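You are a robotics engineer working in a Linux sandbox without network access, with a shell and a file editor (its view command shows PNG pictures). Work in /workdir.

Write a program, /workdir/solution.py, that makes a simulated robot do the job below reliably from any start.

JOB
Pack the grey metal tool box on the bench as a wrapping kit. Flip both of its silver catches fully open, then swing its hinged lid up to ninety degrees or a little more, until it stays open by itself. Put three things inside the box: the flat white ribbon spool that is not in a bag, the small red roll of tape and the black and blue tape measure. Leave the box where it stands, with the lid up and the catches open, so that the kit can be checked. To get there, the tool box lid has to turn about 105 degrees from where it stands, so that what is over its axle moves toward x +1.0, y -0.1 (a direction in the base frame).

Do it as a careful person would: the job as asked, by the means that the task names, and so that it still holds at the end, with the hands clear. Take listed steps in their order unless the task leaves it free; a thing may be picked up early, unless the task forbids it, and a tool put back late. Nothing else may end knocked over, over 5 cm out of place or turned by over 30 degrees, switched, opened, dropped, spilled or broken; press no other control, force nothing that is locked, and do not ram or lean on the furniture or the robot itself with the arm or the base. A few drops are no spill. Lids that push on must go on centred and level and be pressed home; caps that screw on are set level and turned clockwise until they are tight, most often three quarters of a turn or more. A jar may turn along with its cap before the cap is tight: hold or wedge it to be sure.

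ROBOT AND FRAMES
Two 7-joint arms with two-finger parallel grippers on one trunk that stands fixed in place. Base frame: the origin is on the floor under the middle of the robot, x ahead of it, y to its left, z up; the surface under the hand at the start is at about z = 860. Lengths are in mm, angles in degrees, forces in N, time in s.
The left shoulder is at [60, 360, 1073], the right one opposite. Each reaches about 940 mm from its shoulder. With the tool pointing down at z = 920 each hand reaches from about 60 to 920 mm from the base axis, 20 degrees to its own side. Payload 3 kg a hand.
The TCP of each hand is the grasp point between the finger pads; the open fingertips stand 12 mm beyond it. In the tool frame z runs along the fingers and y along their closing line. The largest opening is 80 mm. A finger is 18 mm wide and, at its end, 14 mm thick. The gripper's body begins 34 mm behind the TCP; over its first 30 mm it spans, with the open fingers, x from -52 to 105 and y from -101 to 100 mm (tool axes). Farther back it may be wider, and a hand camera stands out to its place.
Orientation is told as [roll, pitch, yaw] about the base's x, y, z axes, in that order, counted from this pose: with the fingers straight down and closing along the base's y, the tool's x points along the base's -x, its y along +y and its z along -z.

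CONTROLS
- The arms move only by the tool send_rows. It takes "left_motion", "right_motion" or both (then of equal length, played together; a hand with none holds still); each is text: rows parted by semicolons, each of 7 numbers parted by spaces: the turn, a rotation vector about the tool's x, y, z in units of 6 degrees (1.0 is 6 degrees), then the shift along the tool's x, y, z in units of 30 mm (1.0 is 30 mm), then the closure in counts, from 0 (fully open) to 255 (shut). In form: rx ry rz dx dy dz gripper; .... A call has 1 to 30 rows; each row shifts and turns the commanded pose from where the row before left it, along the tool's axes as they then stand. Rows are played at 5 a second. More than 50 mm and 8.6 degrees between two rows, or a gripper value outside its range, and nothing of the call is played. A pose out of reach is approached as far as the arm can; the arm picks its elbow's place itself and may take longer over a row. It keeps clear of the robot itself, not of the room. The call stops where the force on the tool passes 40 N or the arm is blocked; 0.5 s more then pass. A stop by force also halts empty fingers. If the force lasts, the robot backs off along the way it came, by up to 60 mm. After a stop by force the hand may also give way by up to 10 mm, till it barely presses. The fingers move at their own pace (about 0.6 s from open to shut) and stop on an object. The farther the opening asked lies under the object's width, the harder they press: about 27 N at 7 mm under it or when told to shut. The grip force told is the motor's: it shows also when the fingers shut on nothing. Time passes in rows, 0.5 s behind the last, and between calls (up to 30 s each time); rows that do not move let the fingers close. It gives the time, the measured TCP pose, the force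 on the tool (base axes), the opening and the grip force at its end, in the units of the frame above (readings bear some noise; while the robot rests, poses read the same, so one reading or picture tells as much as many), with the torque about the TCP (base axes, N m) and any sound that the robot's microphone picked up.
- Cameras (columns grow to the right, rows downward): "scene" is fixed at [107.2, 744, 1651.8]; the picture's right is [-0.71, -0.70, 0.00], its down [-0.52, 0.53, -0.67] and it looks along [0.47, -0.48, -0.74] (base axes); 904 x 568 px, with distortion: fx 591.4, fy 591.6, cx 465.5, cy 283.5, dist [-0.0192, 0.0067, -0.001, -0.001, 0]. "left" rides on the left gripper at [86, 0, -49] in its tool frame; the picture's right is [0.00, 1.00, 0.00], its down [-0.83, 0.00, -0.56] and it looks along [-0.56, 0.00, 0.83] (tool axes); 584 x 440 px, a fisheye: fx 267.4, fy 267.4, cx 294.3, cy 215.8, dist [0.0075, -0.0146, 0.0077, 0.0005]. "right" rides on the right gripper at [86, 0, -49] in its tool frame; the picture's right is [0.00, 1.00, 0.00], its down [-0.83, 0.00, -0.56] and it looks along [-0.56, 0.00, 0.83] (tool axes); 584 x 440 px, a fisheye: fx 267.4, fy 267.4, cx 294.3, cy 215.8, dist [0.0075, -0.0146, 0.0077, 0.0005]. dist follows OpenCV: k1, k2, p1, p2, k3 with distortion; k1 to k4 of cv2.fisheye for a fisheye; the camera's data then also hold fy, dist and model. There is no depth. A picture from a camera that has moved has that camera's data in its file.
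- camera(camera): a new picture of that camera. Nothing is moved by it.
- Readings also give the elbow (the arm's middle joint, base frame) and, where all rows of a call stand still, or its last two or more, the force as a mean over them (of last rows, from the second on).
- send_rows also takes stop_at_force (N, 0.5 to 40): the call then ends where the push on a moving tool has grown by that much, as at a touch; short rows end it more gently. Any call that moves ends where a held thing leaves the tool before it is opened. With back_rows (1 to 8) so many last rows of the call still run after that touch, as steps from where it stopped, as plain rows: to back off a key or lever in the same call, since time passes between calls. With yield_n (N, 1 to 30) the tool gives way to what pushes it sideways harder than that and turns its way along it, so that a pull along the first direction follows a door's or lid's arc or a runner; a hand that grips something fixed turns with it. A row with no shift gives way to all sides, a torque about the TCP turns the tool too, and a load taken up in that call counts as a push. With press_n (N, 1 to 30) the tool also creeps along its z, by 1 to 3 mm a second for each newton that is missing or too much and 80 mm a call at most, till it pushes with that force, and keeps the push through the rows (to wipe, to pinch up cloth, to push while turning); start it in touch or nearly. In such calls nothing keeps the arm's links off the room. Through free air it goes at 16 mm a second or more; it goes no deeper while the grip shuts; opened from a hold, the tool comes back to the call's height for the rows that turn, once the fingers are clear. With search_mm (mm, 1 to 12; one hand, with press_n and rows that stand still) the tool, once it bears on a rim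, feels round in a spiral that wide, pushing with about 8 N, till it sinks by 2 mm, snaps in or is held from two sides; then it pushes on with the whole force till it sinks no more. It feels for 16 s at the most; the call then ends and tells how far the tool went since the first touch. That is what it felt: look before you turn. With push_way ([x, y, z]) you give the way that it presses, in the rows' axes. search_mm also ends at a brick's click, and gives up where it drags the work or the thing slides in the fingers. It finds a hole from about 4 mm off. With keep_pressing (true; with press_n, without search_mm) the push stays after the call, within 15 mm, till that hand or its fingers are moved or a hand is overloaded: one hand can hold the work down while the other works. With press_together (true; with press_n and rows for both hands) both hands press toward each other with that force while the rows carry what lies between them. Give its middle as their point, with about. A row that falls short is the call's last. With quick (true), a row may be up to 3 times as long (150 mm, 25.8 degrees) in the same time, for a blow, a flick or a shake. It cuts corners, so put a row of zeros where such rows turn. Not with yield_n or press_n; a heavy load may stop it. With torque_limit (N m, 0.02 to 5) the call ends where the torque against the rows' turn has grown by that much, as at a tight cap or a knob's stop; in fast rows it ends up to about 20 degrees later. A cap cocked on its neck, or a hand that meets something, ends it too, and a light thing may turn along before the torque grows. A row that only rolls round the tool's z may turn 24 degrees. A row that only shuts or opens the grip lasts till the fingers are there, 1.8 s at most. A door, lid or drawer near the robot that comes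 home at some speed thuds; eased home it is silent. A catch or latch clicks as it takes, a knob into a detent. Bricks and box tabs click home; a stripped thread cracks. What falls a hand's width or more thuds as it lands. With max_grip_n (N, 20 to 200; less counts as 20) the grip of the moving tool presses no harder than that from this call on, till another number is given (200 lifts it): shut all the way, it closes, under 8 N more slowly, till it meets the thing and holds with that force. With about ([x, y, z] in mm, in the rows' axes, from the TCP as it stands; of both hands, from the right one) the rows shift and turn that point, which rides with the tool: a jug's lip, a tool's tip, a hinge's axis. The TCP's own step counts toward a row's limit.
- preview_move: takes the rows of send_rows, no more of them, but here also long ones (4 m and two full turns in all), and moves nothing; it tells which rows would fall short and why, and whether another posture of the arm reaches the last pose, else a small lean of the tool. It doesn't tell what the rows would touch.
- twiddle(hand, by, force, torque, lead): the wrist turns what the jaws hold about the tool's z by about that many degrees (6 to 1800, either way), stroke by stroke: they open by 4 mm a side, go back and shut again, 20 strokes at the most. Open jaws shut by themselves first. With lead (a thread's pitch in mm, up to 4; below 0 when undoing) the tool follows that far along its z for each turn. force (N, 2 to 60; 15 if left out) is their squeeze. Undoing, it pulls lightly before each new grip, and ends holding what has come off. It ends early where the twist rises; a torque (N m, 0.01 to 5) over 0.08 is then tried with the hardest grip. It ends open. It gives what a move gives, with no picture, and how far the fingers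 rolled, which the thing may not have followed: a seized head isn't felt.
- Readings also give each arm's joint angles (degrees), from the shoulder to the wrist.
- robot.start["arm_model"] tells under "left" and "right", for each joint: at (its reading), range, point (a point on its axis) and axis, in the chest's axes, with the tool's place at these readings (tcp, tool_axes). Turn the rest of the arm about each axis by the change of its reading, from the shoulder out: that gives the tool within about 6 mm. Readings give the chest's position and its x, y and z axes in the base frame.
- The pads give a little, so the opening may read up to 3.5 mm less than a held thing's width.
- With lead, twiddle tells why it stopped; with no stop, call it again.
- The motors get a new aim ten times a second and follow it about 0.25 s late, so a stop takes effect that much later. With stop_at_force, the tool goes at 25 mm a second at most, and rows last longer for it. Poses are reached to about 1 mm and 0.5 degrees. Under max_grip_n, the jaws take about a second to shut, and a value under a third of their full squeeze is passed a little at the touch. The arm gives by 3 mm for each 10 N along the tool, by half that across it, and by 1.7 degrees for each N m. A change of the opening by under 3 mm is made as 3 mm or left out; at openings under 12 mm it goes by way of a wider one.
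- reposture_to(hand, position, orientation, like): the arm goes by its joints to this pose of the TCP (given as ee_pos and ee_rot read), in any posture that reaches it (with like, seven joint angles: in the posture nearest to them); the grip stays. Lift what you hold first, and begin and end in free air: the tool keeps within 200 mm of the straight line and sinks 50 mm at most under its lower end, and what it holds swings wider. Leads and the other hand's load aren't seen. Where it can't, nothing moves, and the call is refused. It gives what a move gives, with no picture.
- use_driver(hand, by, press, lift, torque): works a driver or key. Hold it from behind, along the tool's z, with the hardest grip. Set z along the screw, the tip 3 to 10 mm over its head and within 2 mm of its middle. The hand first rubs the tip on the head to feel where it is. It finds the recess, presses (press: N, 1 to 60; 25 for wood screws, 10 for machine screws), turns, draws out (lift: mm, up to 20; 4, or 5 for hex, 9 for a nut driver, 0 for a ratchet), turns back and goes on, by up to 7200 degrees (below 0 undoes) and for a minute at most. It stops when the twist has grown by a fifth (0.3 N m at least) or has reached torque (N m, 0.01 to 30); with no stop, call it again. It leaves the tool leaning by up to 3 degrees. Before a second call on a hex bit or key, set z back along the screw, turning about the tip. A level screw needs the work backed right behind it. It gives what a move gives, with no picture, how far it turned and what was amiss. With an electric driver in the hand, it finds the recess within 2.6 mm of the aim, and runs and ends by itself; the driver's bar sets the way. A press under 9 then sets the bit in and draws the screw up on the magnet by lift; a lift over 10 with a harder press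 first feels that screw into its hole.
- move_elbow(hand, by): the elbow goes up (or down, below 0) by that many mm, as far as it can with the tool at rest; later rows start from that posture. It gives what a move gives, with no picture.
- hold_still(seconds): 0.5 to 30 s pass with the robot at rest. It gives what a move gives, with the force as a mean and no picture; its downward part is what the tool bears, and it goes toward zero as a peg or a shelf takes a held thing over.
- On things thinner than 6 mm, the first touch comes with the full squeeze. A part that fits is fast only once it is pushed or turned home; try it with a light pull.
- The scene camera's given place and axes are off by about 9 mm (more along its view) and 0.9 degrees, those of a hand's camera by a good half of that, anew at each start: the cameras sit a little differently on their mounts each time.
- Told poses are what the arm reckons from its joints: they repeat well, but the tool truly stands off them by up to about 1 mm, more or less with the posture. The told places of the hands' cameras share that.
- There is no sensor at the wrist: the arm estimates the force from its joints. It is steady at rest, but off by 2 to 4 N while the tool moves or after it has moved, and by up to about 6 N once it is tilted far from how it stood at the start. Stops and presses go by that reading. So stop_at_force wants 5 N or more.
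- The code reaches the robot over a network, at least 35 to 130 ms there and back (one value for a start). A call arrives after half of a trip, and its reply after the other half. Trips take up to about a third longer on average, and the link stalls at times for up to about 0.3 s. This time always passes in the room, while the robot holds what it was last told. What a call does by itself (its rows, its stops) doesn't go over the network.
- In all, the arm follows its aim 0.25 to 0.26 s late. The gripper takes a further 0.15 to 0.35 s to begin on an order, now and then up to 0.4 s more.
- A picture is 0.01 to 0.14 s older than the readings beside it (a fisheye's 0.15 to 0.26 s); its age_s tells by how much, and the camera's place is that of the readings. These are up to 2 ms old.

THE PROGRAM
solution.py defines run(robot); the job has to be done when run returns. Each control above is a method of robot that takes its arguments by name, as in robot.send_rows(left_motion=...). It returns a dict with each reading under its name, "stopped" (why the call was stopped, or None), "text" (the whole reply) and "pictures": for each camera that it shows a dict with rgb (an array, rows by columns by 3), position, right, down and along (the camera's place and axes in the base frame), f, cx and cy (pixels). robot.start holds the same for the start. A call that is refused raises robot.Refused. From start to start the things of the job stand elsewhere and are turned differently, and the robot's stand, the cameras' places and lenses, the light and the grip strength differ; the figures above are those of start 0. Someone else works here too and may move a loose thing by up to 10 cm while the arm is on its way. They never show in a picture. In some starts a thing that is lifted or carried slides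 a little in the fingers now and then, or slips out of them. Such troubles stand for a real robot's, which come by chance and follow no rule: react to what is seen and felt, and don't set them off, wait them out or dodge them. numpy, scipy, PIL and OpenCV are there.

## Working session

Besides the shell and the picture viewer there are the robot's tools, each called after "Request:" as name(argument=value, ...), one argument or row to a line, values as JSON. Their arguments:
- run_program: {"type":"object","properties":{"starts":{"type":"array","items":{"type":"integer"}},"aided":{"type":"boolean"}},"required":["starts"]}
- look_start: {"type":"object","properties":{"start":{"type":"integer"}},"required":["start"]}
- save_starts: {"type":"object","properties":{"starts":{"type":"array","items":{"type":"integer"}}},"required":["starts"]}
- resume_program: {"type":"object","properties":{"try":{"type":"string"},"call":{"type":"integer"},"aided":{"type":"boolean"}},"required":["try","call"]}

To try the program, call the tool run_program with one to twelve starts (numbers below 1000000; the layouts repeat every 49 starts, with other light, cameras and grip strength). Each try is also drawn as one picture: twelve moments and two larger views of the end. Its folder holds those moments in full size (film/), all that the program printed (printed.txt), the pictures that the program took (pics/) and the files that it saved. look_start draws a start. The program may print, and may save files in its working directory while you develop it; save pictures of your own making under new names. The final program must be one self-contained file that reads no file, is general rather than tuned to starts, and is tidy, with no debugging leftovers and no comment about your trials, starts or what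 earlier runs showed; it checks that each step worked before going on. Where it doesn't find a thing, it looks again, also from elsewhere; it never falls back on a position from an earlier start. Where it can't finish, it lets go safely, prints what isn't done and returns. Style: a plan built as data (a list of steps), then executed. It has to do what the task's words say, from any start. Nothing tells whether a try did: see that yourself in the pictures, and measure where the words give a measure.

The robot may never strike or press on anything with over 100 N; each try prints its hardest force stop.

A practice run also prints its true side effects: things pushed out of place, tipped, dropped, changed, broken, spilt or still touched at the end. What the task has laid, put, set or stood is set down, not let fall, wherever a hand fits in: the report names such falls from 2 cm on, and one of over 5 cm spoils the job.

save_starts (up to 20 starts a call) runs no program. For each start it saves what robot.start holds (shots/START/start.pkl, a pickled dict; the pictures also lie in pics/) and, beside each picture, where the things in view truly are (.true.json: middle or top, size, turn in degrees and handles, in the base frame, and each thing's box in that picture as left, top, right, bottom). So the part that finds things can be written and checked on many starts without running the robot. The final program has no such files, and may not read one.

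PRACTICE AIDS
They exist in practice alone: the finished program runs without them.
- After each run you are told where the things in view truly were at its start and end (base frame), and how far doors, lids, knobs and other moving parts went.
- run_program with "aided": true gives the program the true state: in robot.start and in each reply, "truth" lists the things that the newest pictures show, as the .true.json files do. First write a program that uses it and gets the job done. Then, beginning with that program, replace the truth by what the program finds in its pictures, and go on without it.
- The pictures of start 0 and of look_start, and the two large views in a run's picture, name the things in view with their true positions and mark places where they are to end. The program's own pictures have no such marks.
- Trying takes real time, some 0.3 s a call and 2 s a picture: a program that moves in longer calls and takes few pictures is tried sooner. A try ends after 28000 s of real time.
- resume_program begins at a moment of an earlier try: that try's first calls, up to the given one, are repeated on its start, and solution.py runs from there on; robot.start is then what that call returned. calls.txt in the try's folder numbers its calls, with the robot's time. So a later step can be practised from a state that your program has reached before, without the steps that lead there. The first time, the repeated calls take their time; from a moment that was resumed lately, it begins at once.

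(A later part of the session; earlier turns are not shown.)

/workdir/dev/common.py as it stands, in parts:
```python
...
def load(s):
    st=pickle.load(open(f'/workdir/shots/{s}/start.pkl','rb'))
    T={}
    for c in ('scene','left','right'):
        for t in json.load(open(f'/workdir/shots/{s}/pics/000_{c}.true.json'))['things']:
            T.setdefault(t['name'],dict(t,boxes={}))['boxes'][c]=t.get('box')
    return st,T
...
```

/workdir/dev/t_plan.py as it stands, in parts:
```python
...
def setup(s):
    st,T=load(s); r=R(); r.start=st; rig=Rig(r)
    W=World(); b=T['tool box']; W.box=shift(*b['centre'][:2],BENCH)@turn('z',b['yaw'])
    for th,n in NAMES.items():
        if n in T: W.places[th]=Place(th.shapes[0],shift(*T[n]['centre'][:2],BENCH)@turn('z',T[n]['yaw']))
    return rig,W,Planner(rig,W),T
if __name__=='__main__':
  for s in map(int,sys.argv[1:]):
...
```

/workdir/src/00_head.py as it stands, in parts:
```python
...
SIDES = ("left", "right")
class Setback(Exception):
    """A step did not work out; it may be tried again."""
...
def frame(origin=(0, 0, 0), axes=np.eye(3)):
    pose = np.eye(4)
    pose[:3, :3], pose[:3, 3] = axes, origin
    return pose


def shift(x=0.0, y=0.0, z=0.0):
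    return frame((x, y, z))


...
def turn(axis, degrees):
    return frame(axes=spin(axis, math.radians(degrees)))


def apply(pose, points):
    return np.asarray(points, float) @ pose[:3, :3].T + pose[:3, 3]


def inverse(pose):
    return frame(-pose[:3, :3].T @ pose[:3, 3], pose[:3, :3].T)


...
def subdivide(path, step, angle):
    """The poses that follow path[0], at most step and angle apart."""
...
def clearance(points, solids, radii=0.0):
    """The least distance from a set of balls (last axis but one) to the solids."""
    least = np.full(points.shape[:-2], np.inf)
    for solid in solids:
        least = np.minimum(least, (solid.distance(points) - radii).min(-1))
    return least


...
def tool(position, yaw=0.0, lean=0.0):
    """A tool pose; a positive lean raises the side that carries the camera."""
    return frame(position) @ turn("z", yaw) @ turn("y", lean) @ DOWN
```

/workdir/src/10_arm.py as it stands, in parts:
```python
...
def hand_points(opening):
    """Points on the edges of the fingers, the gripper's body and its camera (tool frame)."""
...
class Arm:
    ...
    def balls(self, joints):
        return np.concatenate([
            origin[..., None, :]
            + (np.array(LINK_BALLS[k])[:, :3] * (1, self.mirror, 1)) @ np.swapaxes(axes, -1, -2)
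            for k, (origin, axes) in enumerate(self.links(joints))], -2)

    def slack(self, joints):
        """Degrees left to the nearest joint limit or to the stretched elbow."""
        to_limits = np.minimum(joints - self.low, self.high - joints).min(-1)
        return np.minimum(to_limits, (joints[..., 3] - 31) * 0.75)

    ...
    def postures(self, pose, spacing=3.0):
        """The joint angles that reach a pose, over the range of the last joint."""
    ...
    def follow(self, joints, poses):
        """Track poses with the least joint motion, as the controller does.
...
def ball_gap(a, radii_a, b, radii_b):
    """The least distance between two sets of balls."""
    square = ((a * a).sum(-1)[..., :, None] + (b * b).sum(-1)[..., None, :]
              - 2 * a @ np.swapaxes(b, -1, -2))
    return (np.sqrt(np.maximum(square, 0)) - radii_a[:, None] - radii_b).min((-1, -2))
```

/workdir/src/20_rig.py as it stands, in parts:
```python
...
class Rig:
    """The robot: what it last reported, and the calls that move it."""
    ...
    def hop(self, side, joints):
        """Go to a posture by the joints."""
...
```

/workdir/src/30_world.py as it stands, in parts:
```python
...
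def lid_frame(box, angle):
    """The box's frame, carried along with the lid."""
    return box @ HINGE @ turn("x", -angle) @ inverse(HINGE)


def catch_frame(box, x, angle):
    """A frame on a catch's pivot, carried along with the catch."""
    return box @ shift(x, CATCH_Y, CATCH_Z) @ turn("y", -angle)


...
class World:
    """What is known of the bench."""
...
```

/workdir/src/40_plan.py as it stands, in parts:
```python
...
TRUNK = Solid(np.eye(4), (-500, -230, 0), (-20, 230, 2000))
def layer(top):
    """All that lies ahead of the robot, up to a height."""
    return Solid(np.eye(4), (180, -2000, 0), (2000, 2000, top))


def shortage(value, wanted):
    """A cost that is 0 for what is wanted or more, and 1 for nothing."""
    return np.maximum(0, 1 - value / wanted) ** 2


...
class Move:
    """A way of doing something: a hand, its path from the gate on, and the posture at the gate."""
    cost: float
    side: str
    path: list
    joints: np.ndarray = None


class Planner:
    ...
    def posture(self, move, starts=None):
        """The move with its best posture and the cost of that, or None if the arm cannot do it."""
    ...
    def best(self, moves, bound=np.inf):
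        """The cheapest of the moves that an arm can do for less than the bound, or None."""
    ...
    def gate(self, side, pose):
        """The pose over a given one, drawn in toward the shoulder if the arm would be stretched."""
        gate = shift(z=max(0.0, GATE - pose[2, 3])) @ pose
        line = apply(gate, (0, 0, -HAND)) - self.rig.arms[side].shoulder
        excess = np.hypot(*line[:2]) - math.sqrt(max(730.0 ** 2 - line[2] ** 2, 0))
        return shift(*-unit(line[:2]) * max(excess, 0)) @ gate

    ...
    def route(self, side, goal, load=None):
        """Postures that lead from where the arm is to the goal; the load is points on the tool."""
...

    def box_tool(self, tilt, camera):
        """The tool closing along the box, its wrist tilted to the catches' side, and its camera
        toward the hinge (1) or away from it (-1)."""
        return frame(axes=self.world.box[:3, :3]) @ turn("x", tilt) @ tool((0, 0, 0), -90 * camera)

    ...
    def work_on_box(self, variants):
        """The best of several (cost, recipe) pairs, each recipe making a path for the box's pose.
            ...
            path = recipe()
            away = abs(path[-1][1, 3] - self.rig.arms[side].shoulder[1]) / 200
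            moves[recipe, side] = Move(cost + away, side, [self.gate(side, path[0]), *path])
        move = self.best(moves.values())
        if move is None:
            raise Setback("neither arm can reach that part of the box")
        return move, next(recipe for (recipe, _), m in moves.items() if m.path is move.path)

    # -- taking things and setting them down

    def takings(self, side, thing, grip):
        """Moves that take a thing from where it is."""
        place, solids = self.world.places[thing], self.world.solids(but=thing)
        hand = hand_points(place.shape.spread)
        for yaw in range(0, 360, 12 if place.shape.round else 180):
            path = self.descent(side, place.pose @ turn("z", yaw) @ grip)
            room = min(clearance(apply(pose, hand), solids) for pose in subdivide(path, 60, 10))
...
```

```bash
cd /workdir && cat > dev/t2.py <<'EOF'
from t_plan import *
for s in range(49):
    rig,W,P,T=setup(s); line=f"{s:2d} {T['tool box']['centre'][:2]} {T['tool box']['yaw']:5.0f}"
    for x in CATCHES:
      try:
        m,rec=P.work_on_box([(abs(t-12)/6+(c<0),partial(P.catch_path,x,t,c)) for t in (8,12,18) for c in (1,-1)])
        line+=f' | {m.side[0]} {m.cost:.1f} {rec.args[1:]}'
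      except Setback: line+=' | NO'
    try:
        m,rec=P.work_on_box([((t+20)/10+(103-a)/5,partial(P.lid_path,x,c,t,a)) for x in CATCHES for c in (1,-1) for t in (-20,-10,0) for a in (103,97) if a+t<=98])
        line+=f' | {m.side[0]} {m.cost:.1f} {rec.args}'
    except Setback: line+=' | NO'
    print(line)
EOF
cd dev && OMP_NUM_THREADS=1 python3 t2.py
```

```text
 0 [626.0, -153.0]   -95 | r 1.6 (12, 1) | r 0.8 (12, 1) | r 3.6 (120.0, 1, 0, 97)
 1 [478.0, -245.0]    61 | r 0.1 (12, 1) | r 0.5 (12, 1) | r 0.7 (-120.0, 1, -20, 103)
 2 [541.0, -321.0]   -97 | r 0.8 (12, 1) | r 2.3 (8, 1) | r 1.8 (-120.0, 1, -10, 103)
 3 [685.0, -244.0]   -11 | r 0.1 (12, 1) | r 0.1 (12, 1) | r 1.4 (-120.0, -1, -20, 103)
 4 [602.0, -237.0]  -114 | r 1.3 (12, 1) | r 0.7 (12, 1) | r 1.5 (120.0, -1, -10, 103)
 5 [559.0, -277.0]    17 | r 0.3 (12, 1) | r 0.1 (12, 1) | r 1.0 (-120.0, -1, -20, 103)
 6 [538.0, -231.0]   -85 | r 1.1 (12, 1) | r 1.8 (8, 1) | r 3.0 (-120.0, 1, -10, 103)
 7 [544.0, -199.0]  -121 | r 1.5 (12, 1) | r 1.0 (12, 1) | r 1.8 (120.0, -1, -20, 103)
 8 [467.0, -276.0]   117 | r 0.3 (12, 1) | r 1.0 (12, 1) | r 1.0 (120.0, 1, -20, 103)
 9 [499.0, -301.0]    18 | r 0.4 (12, 1) | r 0.2 (12, 1) | r 1.0 (-120.0, -1, -20, 103)
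10 [671.0, -250.0]   176 | r 1.1 (12, 1) | r 1.2 (12, 1) | r 0.1 (120.0, 1, -20, 103)
11 [508.0, -381.0]   175 | r 0.5 (12, 1) | r 0.5 (12, 1) | r 0.9 (-120.0, 1, -20, 103)
12 [656.0, -265.0]   175 | r 1.1 (12, 1) | r 1.1 (12, 1) | r 0.3 (120.0, 1, -20, 103)
13 [605.0, -216.0]   -64 | r 0.9 (12, 1) | r 0.6 (12, 1) | r 4.7 (-120.0, 1, 0, 97)
14 [638.0, -240.0]   178 | r 1.2 (12, 1) | r 1.2 (12, 1) | r 1.1 (-120.0, 1, -20, 103)
15 [579.0, -236.0]     0 | r 0.0 (12, 1) | r 0.0 (12, 1) | r 1.5 (-120.0, -1, -20, 103)
16 [523.0, -358.0]   -80 | l 3.2 (12, 1) | r 2.2 (8, 1) | r 2.2 (120.0, -1, -10, 103)
17 [564.0, -269.0]   -65 | r 1.7 (8, 1) | r 0.6 (12, 1) | r 3.4 (120.0, -1, 0, 97)
18 [552.0, -278.0]   -82 | r 1.1 (12, 1) | r 1.0 (8, 1) | r 1.9 (120.0, 1, -10, 103)
19 [726.0, -207.0]   180 | NO | r 1.4 (12, 1) | r 0.1 (120.0, 1, -20, 103)
20 [549.0, -232.0]    12 | r 0.1 (12, 1) | r 0.1 (12, 1) | r 1.4 (-120.0, -1, -20, 103)
21 [633.0, -235.0]    91 | r 0.2 (12, 1) | r 1.6 (8, 1) | NO
22 [554.0, -270.0]   172 | r 1.0 (12, 1) | r 1.1 (12, 1) | r 0.6 (120.0, 1, -20, 103)
23 [575.0, -240.0]   -85 | r 1.0 (12, 1) | r 0.4 (12, 1) | r 2.6 (120.0, 1, -10, 97)
24 [617.0, -196.0]    74 | r 0.2 (12, 1) | r 1.6 (8, 1) | r 0.5 (-120.0, 1, -20, 103)
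25 [501.0, -173.0]    -1 | r 0.7 (12, 1) | r 0.3 (12, 1) | r 2.0 (120.0, -1, -20, 103)
26 [582.0, -244.0]   -21 | r 1.4 (18, 1) | r 0.1 (12, 1) | r 1.7 (-120.0, -1, -20, 103)
27 [669.0, -272.0]   -14 | r 0.0 (12, 1) | r 0.2 (12, 1) | r 1.3 (-120.0, -1, -20, 103)
28 [531.0, -297.0]   -74 | r 3.2 (8, 1) | r 1.4 (8, 1) | r 1.5 (120.0, -1, -10, 103)
29 [600.0, -183.0]    93 | r 0.4 (12, 1) | r 1.2 (12, 1) | r 0.3 (-120.0, 1, -20, 103)
30 [511.0, -330.0]  -171 | r 0.8 (12, 1) | r 0.7 (12, 1) | r 0.5 (-120.0, 1, -20, 103)
31 [619.0, -202.0]    81 | r 0.2 (12, 1) | r 1.6 (8, 1) | r 0.4 (-120.0, 1, -20, 103)
32 [526.0, -390.0]     5 | r 0.8 (12, 1) | r 0.7 (12, 1) | r 0.8 (-120.0, -1, -20, 103)
33 [598.0, -151.0]    92 | r 0.6 (12, 1) | r 2.1 (12, 1) | r 0.5 (-120.0, 1, -20, 103)
34 [555.0, -229.0]    91 | r 0.2 (12, 1) | r 0.9 (12, 1) | r 0.2 (-120.0, 1, -20, 103)
35 [595.0, -287.0]    13 | r 0.3 (12, 1) | r 0.2 (12, 1) | r 1.0 (-120.0, -1, -20, 103)
36 [465.0, -255.0]   -18 | r 8.9 (8, -1) | r 0.2 (12, 1) | r 1.0 (120.0, -1, -20, 103)
37 [522.0, -272.0]   -67 | l 3.0 (12, 1) | r 1.4 (8, 1) | r 1.3 (120.0, -1, -10, 103)
38 [604.0, -253.0]   170 | r 1.1 (12, 1) | r 1.5 (12, 1) | r 0.3 (-120.0, 1, -20, 103)
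39 [514.0, -285.0]  -113 | r 1.1 (12, 1) | l 3.2 (12, 1) | r 1.7 (-120.0, 1, -10, 103)
40 [561.0, -292.0]   -47 | r 2.5 (8, 1) | r 1.3 (12, -1) | r 3.5 (120.0, -1, 0, 97)
41 [565.0, -185.0]    94 | r 0.4 (12, 1) | r 1.2 (12, 1) | r 0.3 (-120.0, 1, -20, 103)
42 [531.0, -233.0]   116 | r 0.5 (12, 1) | r 1.1 (12, 1) | r 0.4 (-120.0, 1, -20, 103)
43 [564.0, -269.0]    90 | r 0.0 (12, 1) | r 0.7 (12, 1) | r 0.2 (-120.0, 1, -20, 103)
44 [484.0, -155.0]   122 | r 0.9 (12, 1) | r 1.6 (12, 1) | r 0.3 (-120.0, 1, -20, 103)
45 [592.0, -245.0]   170 | r 1.1 (12, 1) | r 1.4 (12, 1) | r 0.2 (-120.0, 1, -20, 103)
46 [550.0, -202.0]    98 | r 0.4 (12, 1) | r 1.1 (12, 1) | r 0.2 (-120.0, 1, -20, 103)
47 [488.0, -287.0]    78 | r 0.2 (12, 1) | r 0.5 (12, 1) | r 0.6 (-120.0, -1, -20, 103)
48 [588.0, -290.0]   176 | r 0.9 (12, 1) | r 1.0 (12, 1) | r 0.4 (-120.0, 1, -20, 103)
```

```bash
cd /workdir && python3 - <<'EOF'
p='/workdir/src/40_plan.py'; s=open(p).read()
a=s.index("    def box_tool(self"); b=s.index("    # -- taking things")
s=s[:a]+'''    def box_tool(self, camera, tilt, slant=0.0):
        """The tool closing along the box, its camera toward the hinge (1) or away from it (-1).

        Its wrist is tilted to the catches' side, and slanted along the box.
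        """
        axes = frame(axes=self.world.box[:3, :3]) @ turn("x", tilt) @ turn("y", slant)
        return axes @ tool((0, 0, 0), -90 * camera)

    def catch_path(self, x, camera, tilt, slant):
        """One open finger sweeps the fin of a catch over and down, the hand staying alongside the box."""
        hand = self.box_tool(camera, tilt, slant) @ shift(0, camera * (54 if x < 0 else -40), -12)
        hand = shift(z=14 * math.sin(math.radians(max(slant, 0)))) @ hand
        path = [shift(*apply(catch_frame(self.world.box, x, angle), (-6, -19, 28))) @ hand
                for angle in np.linspace(-32, CATCH_OPEN + 8, 11)]
        return [shift(z=45) @ path[0], *path]

    def catch_ways(self, x):
        solids, hand = self.world.solids(), hand_points(80)
        for camera, tilt, slant in itertools.product((1, -1), (8, 12, 18), (0, 12, -12)):
            way = partial(self.catch_path, x, camera, tilt, slant)
            room = min(clearance(apply(pose, hand), solids) for pose in way())
            if room > 4:
                yield 10 * shortage(room, 10) + (camera < 0) + abs(tilt - 12) / 6 + abs(slant) / 6, way

    def lid_path(self, x, camera, tilt, end_tilt, end_angle):
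        """The fingers pinch a peg of the lid, which turns between them as they carry it over."""
        box, path = self.world.box, []
        for part in np.linspace(0, 1, 31):
            peg = apply(lid_frame(box, part * end_angle), (x, PEG_Y, PEG_Z))
            hand = self.box_tool(camera, tilt + part * (end_tilt - tilt))
            path.append(shift(*peg) @ hand @ shift(4 * camera, 0, -7))
        before = shift(*box[:3, :3] @ (0, -8, 35)) @ path[0]
        after = shift(*box[:3, :3] @ (0, -10, 45)) @ path[-1]
        return [before, *path, after]

    def lid_ways(self):
        for x, camera, tilt, (end_tilt, end_angle) in itertools.product(
                CATCHES, (1, -1), (20, 10), ((-20, 103), (-10, 103), (-10, 98), (0, 98))):
            cost = (20 - tilt) / 10 + (20 + end_tilt) / 10 + (103 - end_angle) / 5
            yield cost, partial(self.lid_path, x, camera, tilt, end_tilt, end_angle)

    def work_on_box(self, ways):
        """The best of some ways, each a cost and a function that gives a path for the box as it stands."""
        moves = []
        for (cost, way), side in itertools.product(list(ways), SIDES):
            path = way()
            away = abs(path[-1][1, 3] - self.rig.arms[side].shoulder[1]) / 150
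            moves.append(Move(cost + away, side, [self.gate(side, path[0]), *path], way=way))
        move = self.best(moves)
        if move is None:
            raise Setback("neither arm can reach that part of the box")
        return move

'''+s[b:]
s=s.replace("    joints: np.ndarray = None\n","    joints: np.ndarray = None\n    way: partial = None\n")
open(p,'w').write(s)
EOF
cat > dev/t2.py <<'EOF'
from t_plan import *
rig,W,P,T=setup(0)
print('tool y for camera=1 in box frame',np.round((inverse(W.box)@P.box_tool(1,0))[:3,:3],2))
p=P.catch_path(-120,1,12,0); print([np.round((inverse(W.box)@q@shift(z=12))[:3,3]).tolist() for q in (p[1],p[-1])])
p=P.catch_path(120,-1,12,0); print([np.round((inverse(W.box)@q@shift(z=12))[:3,3]).tolist() for q in (p[1],p[-1])])
p=P.lid_path(120,-1,20,-20,103); print([np.round((inverse(W.box)@q)[:3,3],1).tolist() for q in (p[1],p[-2])])
p=P.lid_path(120,1,20,-20,103); print([np.round((inverse(W.box)@q)[:3,3],1).tolist() for q in (p[1],p[-2])])
for s in range(49):
    rig,W,P,T=setup(s); line=f"{s:2d} {T['tool box']['centre'][:2]} {T['tool box']['yaw']:5.0f}"
    for ways in (P.catch_ways(-120),P.catch_ways(120),P.lid_ways()):
      try:
        m=P.work_on_box(ways)
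        line+=f' | {m.side[0]} {m.cost:.1f} {m.way.args}'
      except Setback: line+=' | NO'
    print(line)
EOF
cd dev && OMP_NUM_THREADS=1 python3 t2.py
```

```text
tool y for camera=1 in box frame [[-0.  1.  0.]
 [ 1.  0.  0.]
 [ 0.  0. -1.]]
[[-56.0, -119.0, 129.0], [-94.0, -119.0, 97.0]]
[[90.0, -119.0, 129.0], [52.0, -119.0, 97.0]]
[[120.0, -103.1, 139.9], [120.0, 161.4, 319.8]]
[[120.0, -103.1, 139.9], [120.0, 161.4, 319.8]]
 0 [626.0, -153.0]   -95 | r 2.1 (-120, 1, 12, 0) | r 1.1 (120, 1, 12, 0) | r 3.5 (120.0, 1, 20, 0, 98)
 1 [478.0, -245.0]    61 | r 0.2 (-120, 1, 12, 0) | r 0.7 (120, 1, 12, 0) | r 0.7 (-120.0, 1, 20, -20, 103)
 2 [541.0, -321.0]   -97 | r 1.1 (-120, 1, 12, 0) | r 2.6 (120, 1, 12, 0) | r 2.8 (-120.0, 1, 20, -10, 103)
 3 [685.0, -244.0]   -11 | r 0.1 (-120, 1, 12, 0) | r 0.1 (120, 1, 12, 0) | r 1.9 (-120.0, -1, 20, -20, 103)
 4 [602.0, -237.0]  -114 | r 1.7 (-120, 1, 12, 0) | r 0.9 (120, 1, 12, 0) | r 1.5 (120.0, 1, 20, -10, 103)
 5 [559.0, -277.0]    17 | r 0.4 (-120, 1, 12, 0) | r 0.1 (120, 1, 12, 0) | r 1.4 (-120.0, -1, 20, -20, 103)
 6 [538.0, -231.0]   -85 | r 1.4 (-120, 1, 12, 0) | r 2.2 (120, 1, 12, 0) | r 2.2 (120.0, 1, 10, -10, 103)
 7 [544.0, -199.0]  -121 | r 2.1 (-120, 1, 12, 0) | r 1.3 (120, 1, 12, 0) | r 1.6 (120.0, -1, 20, -20, 103)
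 8 [467.0, -276.0]   117 | r 0.4 (-120, 1, 12, 0) | r 1.3 (120, 1, 12, 0) | r 1.3 (-120.0, 1, 20, -20, 103)
 9 [499.0, -301.0]    18 | r 0.6 (-120, 1, 12, 0) | r 0.3 (120, 1, 12, 0) | r 1.3 (-120.0, -1, 20, -20, 103)
10 [671.0, -250.0]   176 | r 1.5 (-120, 1, 12, 0) | r 1.6 (120, 1, 12, 0) | r 0.2 (120.0, 1, 20, -20, 103)
11 [508.0, -381.0]   175 | r 0.6 (-120, 1, 12, 0) | r 0.7 (120, 1, 12, 0) | r 1.2 (-120.0, 1, 20, -20, 103)
12 [656.0, -265.0]   175 | r 1.4 (-120, 1, 12, 0) | r 1.5 (120, 1, 12, 0) | r 0.3 (120.0, 1, 20, -20, 103)
13 [605.0, -216.0]   -64 | r 1.2 (-120, 1, 12, 0) | r 0.7 (120, 1, 12, 0) | r 5.1 (-120.0, 1, 20, 0, 98)
14 [638.0, -240.0]   178 | r 1.6 (-120, 1, 12, 0) | r 1.6 (120, 1, 12, 0) | r 0.3 (120.0, 1, 20, -20, 103)
15 [579.0, -236.0]     0 | r 0.0 (-120, 1, 12, 0) | r 0.0 (120, 1, 12, 0) | r 2.0 (-120.0, -1, 20, -20, 103)
16 [523.0, -358.0]   -80 | r 4.5 (-120, 1, 8, 0) | r 2.7 (120, 1, 12, 0) | r 2.0 (120.0, -1, 20, -10, 103)
17 [564.0, -269.0]   -65 | r 2.2 (-120, 1, 12, 0) | r 0.6 (120, 1, 12, 0) | r 3.3 (120.0, -1, 20, 0, 98)
18 [552.0, -278.0]   -82 | r 1.4 (-120, 1, 12, 0) | r 1.2 (120, 1, 12, 0) | r 1.9 (120.0, -1, 20, -10, 103)
19 [726.0, -207.0]   180 | NO | r 1.8 (120, 1, 12, 0) | r 0.0 (120.0, 1, 20, -20, 103)
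20 [549.0, -232.0]    12 | r 0.1 (-120, 1, 12, 0) | r 0.1 (120, 1, 12, 0) | r 1.9 (-120.0, -1, 20, -20, 103)
21 [633.0, -235.0]    91 | r 0.2 (-120, 1, 12, 0) | r 1.3 (120, 1, 12, 0) | r 0.1 (-120.0, 1, 20, -20, 103)
22 [554.0, -270.0]   172 | r 1.3 (-120, 1, 12, 0) | r 1.5 (120, 1, 12, 0) | r 0.8 (120.0, 1, 20, -20, 103)
23 [575.0, -240.0]   -85 | r 1.4 (-120, 1, 12, 0) | r 0.5 (120, 1, 12, 0) | r 3.2 (120.0, 1, 20, 0, 98)
24 [617.0, -196.0]    74 | r 0.3 (-120, 1, 12, 0) | r 1.3 (120, 1, 12, 0) | r 0.6 (-120.0, 1, 20, -20, 103)
25 [501.0, -173.0]    -1 | r 0.8 (-120, 1, 12, 0) | r 0.4 (120, 1, 12, 0) | r 3.0 (120.0, -1, 20, -20, 103)
26 [582.0, -244.0]   -21 | r 1.4 (-120, 1, 18, 0) | r 0.1 (120, 1, 12, 0) | r 2.2 (-120.0, -1, 20, -20, 103)
27 [669.0, -272.0]   -14 | r 0.1 (-120, 1, 12, 0) | r 0.3 (120, 1, 12, 0) | r 1.8 (-120.0, -1, 20, -20, 103)
28 [531.0, -297.0]   -74 | r 3.7 (-120, 1, 12, 0) | r 1.8 (120, 1, 12, 0) | r 1.3 (120.0, -1, 20, -10, 103)
29 [600.0, -183.0]    93 | r 0.6 (-120, 1, 12, 0) | r 1.6 (120, 1, 12, 0) | r 0.4 (-120.0, 1, 20, -20, 103)
30 [511.0, -330.0]  -171 | r 1.1 (-120, 1, 12, 0) | r 1.0 (120, 1, 12, 0) | r 0.7 (-120.0, 1, 20, -20, 103)
31 [619.0, -202.0]    81 | r 0.3 (-120, 1, 12, 0) | r 1.4 (120, 1, 12, 0) | r 0.5 (-120.0, 1, 20, -20, 103)
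32 [526.0, -390.0]     5 | r 1.1 (-120, 1, 12, 0) | r 1.0 (120, 1, 12, 0) | r 1.0 (-120.0, -1, 20, -20, 103)
33 [598.0, -151.0]    92 | r 0.8 (-120, 1, 12, 0) | r 1.8 (120, 1, 12, 0) | r 0.6 (-120.0, 1, 20, -20, 103)
34 [555.0, -229.0]    91 | r 0.3 (-120, 1, 12, 0) | r 1.2 (120, 1, 12, 0) | r 0.2 (-120.0, 1, 20, -20, 103)
35 [595.0, -287.0]    13 | r 0.5 (-120, 1, 12, 0) | r 0.2 (120, 1, 12, 0) | r 1.4 (-120.0, -1, 20, -20, 103)
36 [465.0, -255.0]   -18 | r 9.4 (-120, -1, 8, 0) | r 0.2 (120, 1, 12, 0) | r 1.5 (120.0, -1, 20, -20, 103)
37 [522.0, -272.0]   -67 | l 4.0 (-120, 1, 12, 0) | r 1.6 (120, 1, 12, 0) | r 1.3 (120.0, -1, 20, -10, 103)
38 [604.0, -253.0]   170 | r 1.4 (-120, 1, 12, 0) | r 1.9 (120, 1, 12, 0) | r 0.4 (120.0, 1, 20, -20, 103)
39 [514.0, -285.0]  -113 | r 1.4 (-120, 1, 12, 0) | l 4.3 (120, 1, 12, 0) | r 1.9 (-120.0, 1, 20, -10, 103)
40 [561.0, -292.0]   -47 | r 2.8 (-120, 1, 12, 0) | r 1.4 (120, -1, 12, 0) | r 3.7 (-120.0, -1, 10, -20, 103)
41 [565.0, -185.0]    94 | r 0.6 (-120, 1, 12, 0) | r 1.6 (120, 1, 12, 0) | r 0.3 (-120.0, 1, 20, -20, 103)
42 [531.0, -233.0]   116 | r 0.6 (-120, 1, 12, 0) | r 1.5 (120, 1, 12, 0) | r 0.5 (-120.0, 1, 20, -20, 103)
43 [564.0, -269.0]    90 | r 0.0 (-120, 1, 12, 0) | r 1.0 (120, 1, 12, 0) | r 0.3 (-120.0, 1, 20, -20, 103)
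44 [484.0, -155.0]   122 | r 1.3 (-120, 1, 12, 0) | r 2.1 (120, 1, 12, 0) | r 0.3 (-120.0, 1, 20, -20, 103)
45 [592.0, -245.0]   170 | r 1.5 (-120, 1, 12, 0) | r 1.8 (120, 1, 12, 0) | r 0.4 (-120.0, 1, 20, -20, 103)
46 [550.0, -202.0]    98 | r 0.5 (-120, 1, 12, 0) | r 1.5 (120, 1, 12, 0) | r 0.2 (-120.0, 1, 20, -20, 103)
47 [488.0, -287.0]    78 | r 0.3 (-120, 1, 12, 0) | r 0.7 (120, 1, 12, 0) | r 0.2 (-120.0, 1, 20, -20, 103)
48 [588.0, -290.0]   176 | r 1.2 (-120, 1, 12, 0) | r 1.3 (120, 1, 12, 0) | r 0.7 (120.0, 1, 20, -20, 103)
```

```bash
cd /workdir && sed -i 's/hand @ shift(4 \* camera, 0, -7)/hand @ shift(-4 * camera, 0, -7)/' src/40_plan.py && cat > dev/t3.py <<'EOF'
from t_plan import *
def diag(P,side,path):
    arm=P.rig.arms[side]; n=[len(arm.postures(p,4.)) for p in (path[0],path[1],path[2],path[-1])]
    starts=arm.postures(path[0],4.)
    if not len(starts): return n
    course,miss=arm.follow(starts,path[:1]+subdivide(path,50,12)); balls=arm.balls(course)
    room=clearance(balls[...,LIMB_BALLS,:],P.world.solids()+[TRUNK,layer(BENCH+75)],BALL_RADIUS[LIMB_BALLS]).min(0)
    own=ball_gap(balls[...,FAR_BALLS,:],BALL_RADIUS[FAR_BALLS],balls[...,NEAR_BALLS,:],BALL_RADIUS[NEAR_BALLS]).min(0)
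    sl=arm.slack(course).min(0); i=sl.argmax()
    return n,np.round([miss[i],room[i],own[i],sl[i]],1).tolist(),np.round(course[-1,i]).tolist()
if __name__=='__main__':
  for s in (19,36):
    rig,W,P,T=setup(s)
    for camera,tilt,slant in itertools.product((1,-1),(8,18),(0,12,20,-12)):
        path=P.catch_path(-120,camera,tilt,slant); room=min(clearance(apply(p,hand_points(80)),W.solids()) for p in path)
        print(s,camera,tilt,slant,round(room,1),*[diag(P,sd,[P.gate(sd,path[0])]+path) for sd in SIDES])
EOF
cd dev && OMP_NUM_THREADS=1 python3 t3.py
```

```text
19 1 8 0 7.8 ([6, 0, 0, 0], [1496.0, -60.0, 321.1, -725.8], [-365.0, 308.0, -59.0, -720.0, 23.0, 381.0, 304.0]) ([15, 0, 9, 0], [79.5, 71.1, 420.0, -16.1], [34.0, 35.0, -14.0, 88.0, 3.0, 61.0, -73.0])
19 1 8 12 -3.9 ([6, 0, 0, 0], [133.0, 16.2, 238.7, -17.0], [30.0, 60.0, 0.0, 46.0, 1.0, 60.0, 121.0]) ([15, 13, 14, 11], [0.1, 95.3, 435.2, 19.7], [32.0, 53.0, -17.0, 58.0, 2.0, 62.0, -69.0])
19 1 8 20 -6.7 ([6, 3, 3, 0], [31.8, 37.1, 435.8, -10.6], [47.0, 69.0, -37.0, 41.0, 35.0, 57.0, 113.0]) ([15, 14, 16, 15], [0.1, 74.8, 429.4, 29.6], [38.0, 49.0, -23.0, 71.0, 3.0, 47.0, -69.0])
19 1 8 -12 1.4 ([6, 0, 0, 0], [1567.8, -373.3, -19.9, -2451.8], [16.0, 741.0, 149.0, -576.0, 421.0, 912.0, -1740.0]) ([17, 0, 0, 0], [1067.2, -16.5, 259.1, -750.1], [-89.0, 849.0, 171.0, 449.0, -279.0, -550.0, -638.0])
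19 1 18 0 14.8 ([6, 0, 0, 0], [907.9, -89.6, 120.3, -103.1], [-21.0, -23.0, 1.0, 156.0, 58.0, 128.0, 87.0]) ([15, 0, 0, 0], [481.2, -18.5, 72.8, -38.2], [17.0, 90.0, -24.0, -20.0, 10.0, 116.0, -78.0])
19 1 18 12 0.7 ([6, 3, 4, 0], [27.2, 68.8, 435.2, -5.5], [30.0, 73.0, -6.0, 24.0, 16.0, 64.0, 117.0]) ([14, 11, 12, 8], [0.2, 102.2, 436.2, 12.7], [36.0, 60.0, -26.0, 49.0, 1.0, 70.0, -69.0])
19 1 18 20 -5.4 ([6, 4, 5, 3], [0.3, 71.6, 434.1, 6.3], [42.0, 68.0, -29.0, 40.0, 38.0, 51.0, 111.0]) ([14, 15, 14, 12], [0.2, 80.7, 433.4, 25.6], [42.0, 53.0, -30.0, 66.0, -0.0, 54.0, -67.0])
19 1 18 -12 9.1 ([6, 0, 0, 0], [1389.9, -181.0, 20.1, -901.9], [-332.0, -277.0, -207.0, -3.0, -501.0, 97.0, 870.0]) ([17, 0, 0, 0], [872.4, -235.0, 1.4, -1024.8], [-155.0, -769.0, 537.0, 418.0, 712.0, -629.0, -65.0])
19 -1 8 0 7.8 ([15, 0, 0, 0], [1497.2, -60.0, 257.8, -798.3], [-400.0, 338.0, -61.0, -792.0, 24.0, 409.0, 150.0]) ([9, 0, 6, 0], [79.5, 71.1, 420.0, -16.1], [34.0, 35.0, -14.0, 88.0, 3.0, 61.0, 107.0])
19 -1 8 12 -3.9 ([15, 0, 0, 0], [223.7, 52.3, 434.9, -6.8], [34.0, 69.0, -12.0, 31.0, 12.0, 67.0, -62.0]) ([9, 8, 8, 7], [0.4, 78.3, 435.8, 18.8], [47.0, 62.0, -48.0, 57.0, 32.0, 66.0, 100.0])
19 -1 8 20 -6.7 ([15, 10, 10, 0], [18.7, 64.4, 432.9, -2.9], [33.0, 66.0, -6.0, 38.0, 1.0, 55.0, -57.0]) ([9, 8, 9, 8], [0.3, 74.0, 432.8, 27.1], [61.0, 72.0, -71.0, 67.0, 58.0, 60.0, 90.0])
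19 -1 8 -12 1.4 ([15, 0, 0, 0], [896.3, -219.2, 69.5, -995.9], [1119.0, 62.0, 131.0, 322.0, 592.0, 459.0, -800.0]) ([10, 0, 0, 0], [1213.9, -66.5, 3.6, -1053.8], [-669.0, 146.0, 408.0, 547.0, 40.0, -1087.0, -493.0])
19 -1 18 0 14.8 ([15, 0, 0, 0], [608.9, -362.7, 253.7, -62.4], [41.0, 99.0, 226.0, 39.0, -221.0, 101.0, -68.0]) ([9, 0, 0, 0], [481.2, -16.1, 72.8, -37.1], [17.0, 89.0, -25.0, -18.0, 10.0, 115.0, 103.0])
19 -1 18 12 0.7 ([15, 8, 10, 0], [27.2, 68.8, 435.2, -5.5], [30.0, 73.0, -6.0, 24.0, 16.0, 64.0, -63.0]) ([9, 7, 7, 5], [0.3, 78.6, 436.0, 12.3], [44.0, 64.0, -44.0, 48.0, 19.0, 71.0, 105.0])
19 -1 18 20 -5.4 ([15, 12, 13, 8], [0.0, 69.7, 432.8, 7.8], [29.0, 65.0, 3.0, 42.0, 3.0, 47.0, -59.0]) ([9, 8, 8, 7], [0.4, 68.8, 435.3, 23.7], [60.0, 74.0, -73.0, 63.0, 49.0, 63.0, 94.0])
19 -1 18 -12 9.1 ([14, 0, 0, 0], [1049.7, -423.3, -52.3, -1124.0], [-668.0, 548.0, -649.0, -239.0, 1151.0, 600.0, -854.0]) ([10, 0, 0, 0], [1071.5, -282.3, 69.6, -1630.6], [-1605.0, 290.0, 964.0, -342.0, -799.0, 119.0, -962.0])
36 1 8 0 7.8 ([16, 0, 0, 10], [32.1, 80.4, 434.0, -9.7], [54.0, 54.0, 31.0, 54.0, -29.0, 84.0, -29.0]) ([16, 17, 17, 4], [3.1, -93.9, 47.8, 5.7], [-61.0, -85.0, 63.0, 168.0, 69.0, 95.0, 58.0])
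36 1 8 12 -3.9 ([16, 0, 0, 0], [74.7, 7.7, 315.5, -33.0], [65.0, 68.0, 7.0, 24.0, -3.0, 102.0, -39.0]) ([18, 18, 17, 17], [2.4, -46.6, 57.9, 13.4], [-72.0, -82.0, 67.0, 161.0, 65.0, 104.0, 53.0])
36 1 8 20 -6.7 ([16, 0, 0, 0], [185.2, -90.0, -82.7, -85.7], [57.0, 125.0, 9.0, -80.0, 7.0, 151.0, -26.0]) ([18, 17, 17, 17], [2.1, -27.7, 67.1, 17.9], [-76.0, -76.0, 70.0, 156.0, 60.0, 106.0, 52.0])
36 1 8 -12 1.4 ([15, 9, 10, 13], [0.3, 5.8, 437.3, 12.6], [84.0, 44.0, -19.0, 70.0, -1.0, 67.0, -38.0]) ([15, 16, 6, 0], [4.0, -165.2, 33.6, -2.2], [-47.0, -89.0, 60.0, 176.0, 72.0, 84.0, 65.0])
36 1 18 0 14.8 ([16, 0, 0, 0], [607.6, -164.4, 161.2, -99.1], [82.0, 67.0, -35.0, 31.0, 19.0, 100.0, -44.0]) ([16, 17, 17, 2], [3.3, -67.5, 41.1, 4.3], [-67.0, -86.0, 61.0, 170.0, 75.0, 102.0, 51.0])
36 1 18 12 0.7 ([17, 0, 0, 0], [1133.0, -182.7, -102.6, -1577.0], [-867.0, -142.0, -1741.0, -584.0, -484.0, -435.0, 107.0]) ([18, 18, 18, 18], [2.6, -25.2, 52.4, 12.3], [-77.0, -82.0, 66.0, 162.0, 70.0, 111.0, 46.0])
36 1 18 20 -5.4 ([17, 0, 0, 0], [456.2, -137.5, 224.7, -72.2], [38.0, 50.0, 41.0, 68.0, -18.0, 101.0, -15.0]) ([19, 19, 19, 19], [2.2, -9.9, 62.2, 17.0], [-81.0, -75.0, 69.0, 157.0, 64.0, 111.0, 45.0])
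36 1 18 -12 9.1 ([15, 0, 0, 10], [121.4, -56.8, 439.7, -18.4], [-87.0, -58.0, 141.0, 52.0, 12.0, 83.0, -44.0]) ([15, 10, 2, 0], [4.4, -136.4, 25.5, -4.1], [-54.0, -91.0, 58.0, 178.0, 79.0, 92.0, 59.0])
36 -1 8 0 7.8 ([7, 0, 0, 2], [115.9, -63.8, 417.5, -18.4], [-80.0, -77.0, 96.0, 51.0, 70.0, 98.0, 121.0]) ([25, 26, 26, 5], [3.1, -93.9, 47.8, 5.7], [-61.0, -85.0, 63.0, 168.0, 69.0, 95.0, -122.0])
36 -1 8 12 -3.9 ([7, 0, 0, 0], [573.4, -120.7, -81.3, -378.9], [247.0, 282.0, 1.0, -367.0, -177.0, 109.0, -580.0]) ([27, 27, 26, 26], [2.4, -46.6, 57.9, 13.4], [-72.0, -82.0, 67.0, 161.0, 65.0, 104.0, -127.0])
36 -1 8 20 -6.7 ([7, 0, 0, 0], [185.2, -58.8, -77.3, -49.6], [65.0, 69.0, -1.0, 24.0, 10.0, 106.0, -220.0]) ([27, 26, 26, 26], [2.1, -27.7, 67.1, 17.9], [-76.0, -76.0, 70.0, 156.0, 60.0, 106.0, -128.0])
36 -1 8 -12 1.4 ([6, 1, 2, 4], [0.8, 78.4, 444.0, 5.0], [33.0, 80.0, 93.0, 65.0, -95.0, 102.0, -192.0]) ([24, 25, 9, 0], [4.0, -165.2, 33.6, -2.2], [-47.0, -89.0, 60.0, 176.0, 72.0, 84.0, -115.0])
36 -1 18 0 14.8 ([7, 0, 0, 0], [607.6, -164.4, 161.2, -99.1], [70.0, 79.0, -4.0, 3.0, -5.0, 112.0, -216.0]) ([24, 25, 25, 2], [3.3, -67.5, 41.1, 4.3], [-67.0, -86.0, 61.0, 170.0, 75.0, 102.0, -129.0])
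36 -1 18 12 0.7 ([8, 0, 0, 0], [860.9, -119.3, 72.7, -1337.1], [252.0, 270.0, 15.0, 377.0, 522.0, -1313.0, -220.0]) ([26, 26, 26, 26], [2.6, -25.2, 52.4, 12.3], [-77.0, -82.0, 66.0, 162.0, 70.0, 111.0, -134.0])
36 -1 18 20 -5.4 ([8, 0, 0, 0], [746.6, -158.1, 225.0, -72.2], [224.0, -42.0, -39.0, 105.0, 139.0, 156.0, -239.0]) ([27, 27, 26, 26], [2.2, -9.9, 62.2, 17.0], [-81.0, -75.0, 69.0, 157.0, 64.0, 111.0, -135.0])
36 -1 18 -12 9.1 ([6, 0, 0, 2], [26.8, -66.9, 434.4, -23.0], [-105.0, -81.0, 147.0, 1.0, 13.0, 106.0, 140.0]) ([24, 18, 2, 0], [4.4, -136.4, 25.5, -4.1], [-54.0, -91.0, 58.0, 178.0, 79.0, 92.0, -121.0])
```

```bash
cd /workdir && python3 - <<'EOF'
p='/workdir/src/40_plan.py'; s=open(p).read()
s=s.replace('@ turn("x", tilt) @ turn("y", slant)','@ turn("y", slant) @ turn("x", tilt)')
s=s.replace("(8, 12, 18), (0, 12, -12)):","(8, 12, 18), (0, 10, -10, 20, -20)):")
s=s.replace("abs(slant) / 6, way","abs(slant) / 7, way")
open(p,'w').write(s)
EOF
cd dev && OMP_NUM_THREADS=1 python3 t2.py | awk '{print}' | cut -c1-140
```

```text
tool y for camera=1 in box frame [[-0.  1.  0.]
 [ 1.  0.  0.]
 [ 0.  0. -1.]]
[[-56.0, -119.0, 129.0], [-94.0, -119.0, 97.0]]
[[90.0, -119.0, 129.0], [52.0, -119.0, 97.0]]
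[[120.0, -110.7, 137.2], [120.0, 153.9, 322.6]]
[[120.0, -110.7, 137.2], [120.0, 153.9, 322.6]]
 0 [626.0, -153.0]   -95 | r 2.1 (-120, 1, 12, 0) | r 1.1 (120, 1, 12, 0) | r 3.5 (120.0, 1, 20, 0, 98)
 1 [478.0, -245.0]    61 | r 0.2 (-120, 1, 12, 0) | r 0.7 (120, 1, 12, 0) | r 0.8 (-120.0, 1, 20, -20, 103)
 2 [541.0, -321.0]   -97 | r 1.1 (-120, 1, 12, 0) | r 2.6 (120, 1, 12, 0) | r 2.0 (-120.0, 1, 20, -10, 103)
 3 [685.0, -244.0]   -11 | r 0.1 (-120, 1, 12, 0) | r 0.1 (120, 1, 12, 0) | r 1.9 (-120.0, -1, 20, -20, 103)
 4 [602.0, -237.0]  -114 | r 1.7 (-120, 1, 12, 0) | r 0.9 (120, 1, 12, 0) | r 1.6 (120.0, 1, 20, -10, 103)
 5 [559.0, -277.0]    17 | r 0.4 (-120, 1, 12, 0) | r 0.1 (120, 1, 12, 0) | r 1.3 (-120.0, -1, 20, -20, 103)
 6 [538.0, -231.0]   -85 | r 1.4 (-120, 1, 12, 0) | r 2.2 (120, 1, 12, 0) | r 2.3 (120.0, 1, 10, -10, 103)
 7 [544.0, -199.0]  -121 | r 2.1 (-120, 1, 12, 0) | r 1.3 (120, 1, 12, 0) | r 1.8 (120.0, 1, 10, -20, 103)
 8 [467.0, -276.0]   117 | r 0.4 (-120, 1, 12, 0) | r 1.3 (120, 1, 12, 0) | r 1.2 (-120.0, 1, 20, -20, 103)
 9 [499.0, -301.0]    18 | r 0.6 (-120, 1, 12, 0) | r 0.3 (120, 1, 12, 0) | r 1.3 (-120.0, -1, 20, -20, 103)
10 [671.0, -250.0]   176 | r 1.5 (-120, 1, 12, 0) | r 1.6 (120, 1, 12, 0) | r 0.2 (120.0, 1, 20, -20, 103)
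11 [508.0, -381.0]   175 | r 0.6 (-120, 1, 12, 0) | r 0.7 (120, 1, 12, 0) | r 1.2 (-120.0, 1, 20, -20, 103)
12 [656.0, -265.0]   175 | r 1.4 (-120, 1, 12, 0) | r 1.5 (120, 1, 12, 0) | r 0.3 (120.0, 1, 20, -20, 103)
13 [605.0, -216.0]   -64 | r 1.2 (-120, 1, 12, 0) | r 0.7 (120, 1, 12, 0) | r 5.0 (-120.0, 1, 20, 0, 98)
14 [638.0, -240.0]   178 | r 1.6 (-120, 1, 12, 0) | r 1.6 (120, 1, 12, 0) | r 0.2 (-120.0, 1, 20, -20, 103)
15 [579.0, -236.0]     0 | r 0.0 (-120, 1, 12, 0) | r 0.0 (120, 1, 12, 0) | r 2.0 (-120.0, -1, 20, -20, 103)
16 [523.0, -358.0]   -80 | r 4.5 (-120, 1, 8, 0) | r 2.7 (120, 1, 12, 0) | r 2.3 (120.0, -1, 20, -10, 103)
17 [564.0, -269.0]   -65 | r 2.2 (-120, 1, 12, 0) | r 0.6 (120, 1, 12, 0) | r 3.3 (120.0, -1, 20, 0, 98)
18 [552.0, -278.0]   -82 | r 1.4 (-120, 1, 12, 0) | r 1.2 (120, 1, 12, 0) | r 2.0 (120.0, 1, 20, -10, 103)
19 [726.0, -207.0]   180 | r 5.8 (-120, 1, 18, 20) | r 1.8 (120, 1, 12, 0) | r 0.1 (120.0, 1, 20, -20, 103)
20 [549.0, -232.0]    12 | r 0.1 (-120, 1, 12, 0) | r 0.1 (120, 1, 12, 0) | r 1.9 (-120.0, -1, 20, -20, 103)
21 [633.0, -235.0]    91 | r 0.2 (-120, 1, 12, 0) | r 1.3 (120, 1, 12, 0) | r 0.2 (-120.0, 1, 20, -20, 103)
22 [554.0, -270.0]   172 | r 1.3 (-120, 1, 12, 0) | r 1.5 (120, 1, 12, 0) | r 0.6 (120.0, 1, 20, -20, 103)
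23 [575.0, -240.0]   -85 | r 1.4 (-120, 1, 12, 0) | r 0.5 (120, 1, 12, 0) | r 2.4 (120.0, -1, 20, -10, 98)
24 [617.0, -196.0]    74 | r 0.3 (-120, 1, 12, 0) | r 1.3 (120, 1, 12, 0) | r 0.6 (-120.0, 1, 20, -20, 103)
25 [501.0, -173.0]    -1 | r 0.8 (-120, 1, 12, 0) | r 0.4 (120, 1, 12, 0) | r 2.5 (120.0, -1, 20, -20, 103)
26 [582.0, -244.0]   -21 | r 1.4 (-120, 1, 18, 0) | r 0.1 (120, 1, 12, 0) | r 2.2 (-120.0, -1, 20, -20, 103)
27 [669.0, -272.0]   -14 | r 0.1 (-120, 1, 12, 0) | r 0.3 (120, 1, 12, 0) | r 1.7 (-120.0, -1, 20, -20, 103)
28 [531.0, -297.0]   -74 | r 3.7 (-120, 1, 12, 0) | r 1.8 (120, 1, 12, 0) | r 1.5 (120.0, -1, 20, -10, 103)
29 [600.0, -183.0]    93 | r 0.6 (-120, 1, 12, 0) | r 1.6 (120, 1, 12, 0) | r 0.4 (-120.0, 1, 20, -20, 103)
30 [511.0, -330.0]  -171 | r 1.1 (-120, 1, 12, 0) | r 1.0 (120, 1, 12, 0) | r 0.7 (-120.0, 1, 20, -20, 103)
31 [619.0, -202.0]    81 | r 0.3 (-120, 1, 12, 0) | r 1.4 (120, 1, 12, 0) | r 0.5 (-120.0, 1, 20, -20, 103)
32 [526.0, -390.0]     5 | r 1.1 (-120, 1, 12, 0) | r 1.0 (120, 1, 12, 0) | r 1.0 (-120.0, -1, 20, -20, 103)
33 [598.0, -151.0]    92 | r 0.8 (-120, 1, 12, 0) | r 1.8 (120, 1, 12, 0) | r 0.6 (-120.0, 1, 20, -20, 103)
34 [555.0, -229.0]    91 | r 0.3 (-120, 1, 12, 0) | r 1.2 (120, 1, 12, 0) | r 0.2 (-120.0, 1, 20, -20, 103)
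35 [595.0, -287.0]    13 | r 0.5 (-120, 1, 12, 0) | r 0.2 (120, 1, 12, 0) | r 1.3 (-120.0, -1, 20, -20, 103)
36 [465.0, -255.0]   -18 | r 5.2 (-120, 1, 18, 20) | r 0.2 (120, 1, 12, 0) | r 1.4 (120.0, -1, 20, -20, 103)
37 [522.0, -272.0]   -67 | l 4.0 (-120, 1, 12, 0) | r 1.6 (120, 1, 12, 0) | r 1.3 (120.0, -1, 20, -10, 103)
38 [604.0, -253.0]   170 | r 1.4 (-120, 1, 12, 0) | r 1.9 (120, 1, 12, 0) | r 0.4 (-120.0, 1, 20, -20, 103)
39 [514.0, -285.0]  -113 | r 1.4 (-120, 1, 12, 0) | l 4.3 (120, 1, 12, 0) | r 1.9 (-120.0, 1, 20, -10, 103)
40 [561.0, -292.0]   -47 | r 2.8 (-120, 1, 12, 0) | r 1.4 (120, -1, 12, 0) | r 3.5 (120.0, -1, 20, 0, 98)
41 [565.0, -185.0]    94 | r 0.6 (-120, 1, 12, 0) | r 1.6 (120, 1, 12, 0) | r 0.4 (-120.0, 1, 20, -20, 103)
42 [531.0, -233.0]   116 | r 0.6 (-120, 1, 12, 0) | r 1.5 (120, 1, 12, 0) | r 0.5 (-120.0, 1, 20, -20, 103)
43 [564.0, -269.0]    90 | r 0.0 (-120, 1, 12, 0) | r 1.0 (120, 1, 12, 0) | r 0.3 (-120.0, 1, 20, -20, 103)
44 [484.0, -155.0]   122 | r 1.3 (-120, 1, 12, 0) | r 2.1 (120, 1, 12, 0) | r 0.3 (-120.0, 1, 20, -20, 103)
45 [592.0, -245.0]   170 | r 1.5 (-120, 1, 12, 0) | r 1.8 (120, 1, 12, 0) | r 0.3 (-120.0, 1, 20, -20, 103)
46 [550.0, -202.0]    98 | r 0.5 (-120, 1, 12, 0) | r 1.5 (120, 1, 12, 0) | r 0.2 (-120.0, 1, 20, -20, 103)
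47 [488.0, -287.0]    78 | r 0.3 (-120, 1, 12, 0) | r 0.7 (120, 1, 12, 0) | r 0.2 (-120.0, 1, 20, -20, 103)
48 [588.0, -290.0]   176 | r 1.2 (-120, 1, 12, 0) | r 1.3 (120, 1, 12, 0) | r 0.7 (120.0, 1, 20, -20, 103)
```

```bash
cd /workdir && cat > dev/survey_only.py <<'EOF'

SURVEY = {
    "left": [((420, 300, 1300), 0, 22), ((480, 400, 1250), -90, 15), ((540, 140, 1190), 70, 10)],
    "right": [((430, -270, 1380), 0, 22), ((580, -480, 1330), 90, 12), ((600, -30, 1330), -90, 12), ((450, 40, 1190), 60, 20)],
}
def run(robot):
    rig=Rig(robot); W=World(); P=Planner(rig,W)
    def go(side,pose):
        m=P.posture(Move(0,side,[pose]))
        for q in P.route(side,m.joints): rig.hop(side,q)
    for side in SIDES:
        for v in SURVEY[side]:
            go(side,tool(*v)); robot.camera(camera=side)
        go(side,tool((250,620 if side=='left' else -620,1300)))
    robot.camera(camera='scene')
    print(rig.reading['time_s'])
EOF
cat src/00_head.py src/10_arm.py src/20_rig.py src/30_world.py src/40_plan.py dev/survey_only.py > solution.py
cd dev; python3 - <<'EOF'
from common import *
for s in (0,49,1,50,5,54):
    st,T=load(s); print(s,st['left_ee_pos'],st['right_ee_pos'],st['chest position'],[(T[k]['centre'],T[k]['yaw']) for k in ('tool box','tape measure','ribbon spool') if k in T])
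L=np.array([load(s)[0]['left_ee_pos']+load(s)[0]['right_ee_pos'] for s in range(60)]); print(L.min(0),L.max(0))
EOF
```

```text
0 [617.9, 243.9, 1238.3] [612.5, -271.2, 1286.2] [0.0, 0.0, 1073.1] [([626.0, -153.0, 920.0], -95.0), ([394.0, 330.0, 893.0], -91.0), ([927.0, 447.0, 872.0], -90.0)]
49 [527.8, 268.9, 1290.4] [627.7, -297.4, 1262.7] [0.1, -0.1, 1073.1] [([626.0, -153.0, 920.0], -95.0), ([394.0, 330.0, 893.0], -91.0), ([927.0, 447.0, 872.0], -90.0)]
1 [481.1, 62.0, 1323.1] [455.4, -453.4, 1277.7] [-0.0, 0.1, 1072.9] [([478.0, -245.0, 920.0], 61.0), ([316.0, 82.0, 893.0], -51.0), ([827.0, 397.0, 872.0], -90.0)]
50 [558.0, 46.1, 1249.0] [497.7, -458.4, 1323.6] [-0.0, 0.0, 1072.9] [([478.0, -245.0, 920.0], 61.0), ([316.0, 82.0, 893.0], -51.0), ([827.0, 397.0, 872.0], -90.0)]
5 [484.7, -18.6, 1281.2] [500.9, -478.3, 1300.7] [0.0, -0.0, 1073.1] [([559.0, -277.0, 920.0], 17.0), ([228.0, 186.0, 893.0], 22.0), ([827.0, 347.0, 872.0], -90.0)]
54 [481.3, 61.8, 1300.1] [477.9, -473.3, 1298.7] [0.0, 0.1, 1072.9] [([559.0, -277.0, 920.0], 17.0), ([228.0, 186.0, 893.0], 22.0), ([827.0, 347.0, 872.0], -90.0)]
[ 405.2  -64.4 1230.1  351.6 -494.5 1219.3] [ 619.   268.9 1329.3  627.7 -212.5 1328.5]
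```

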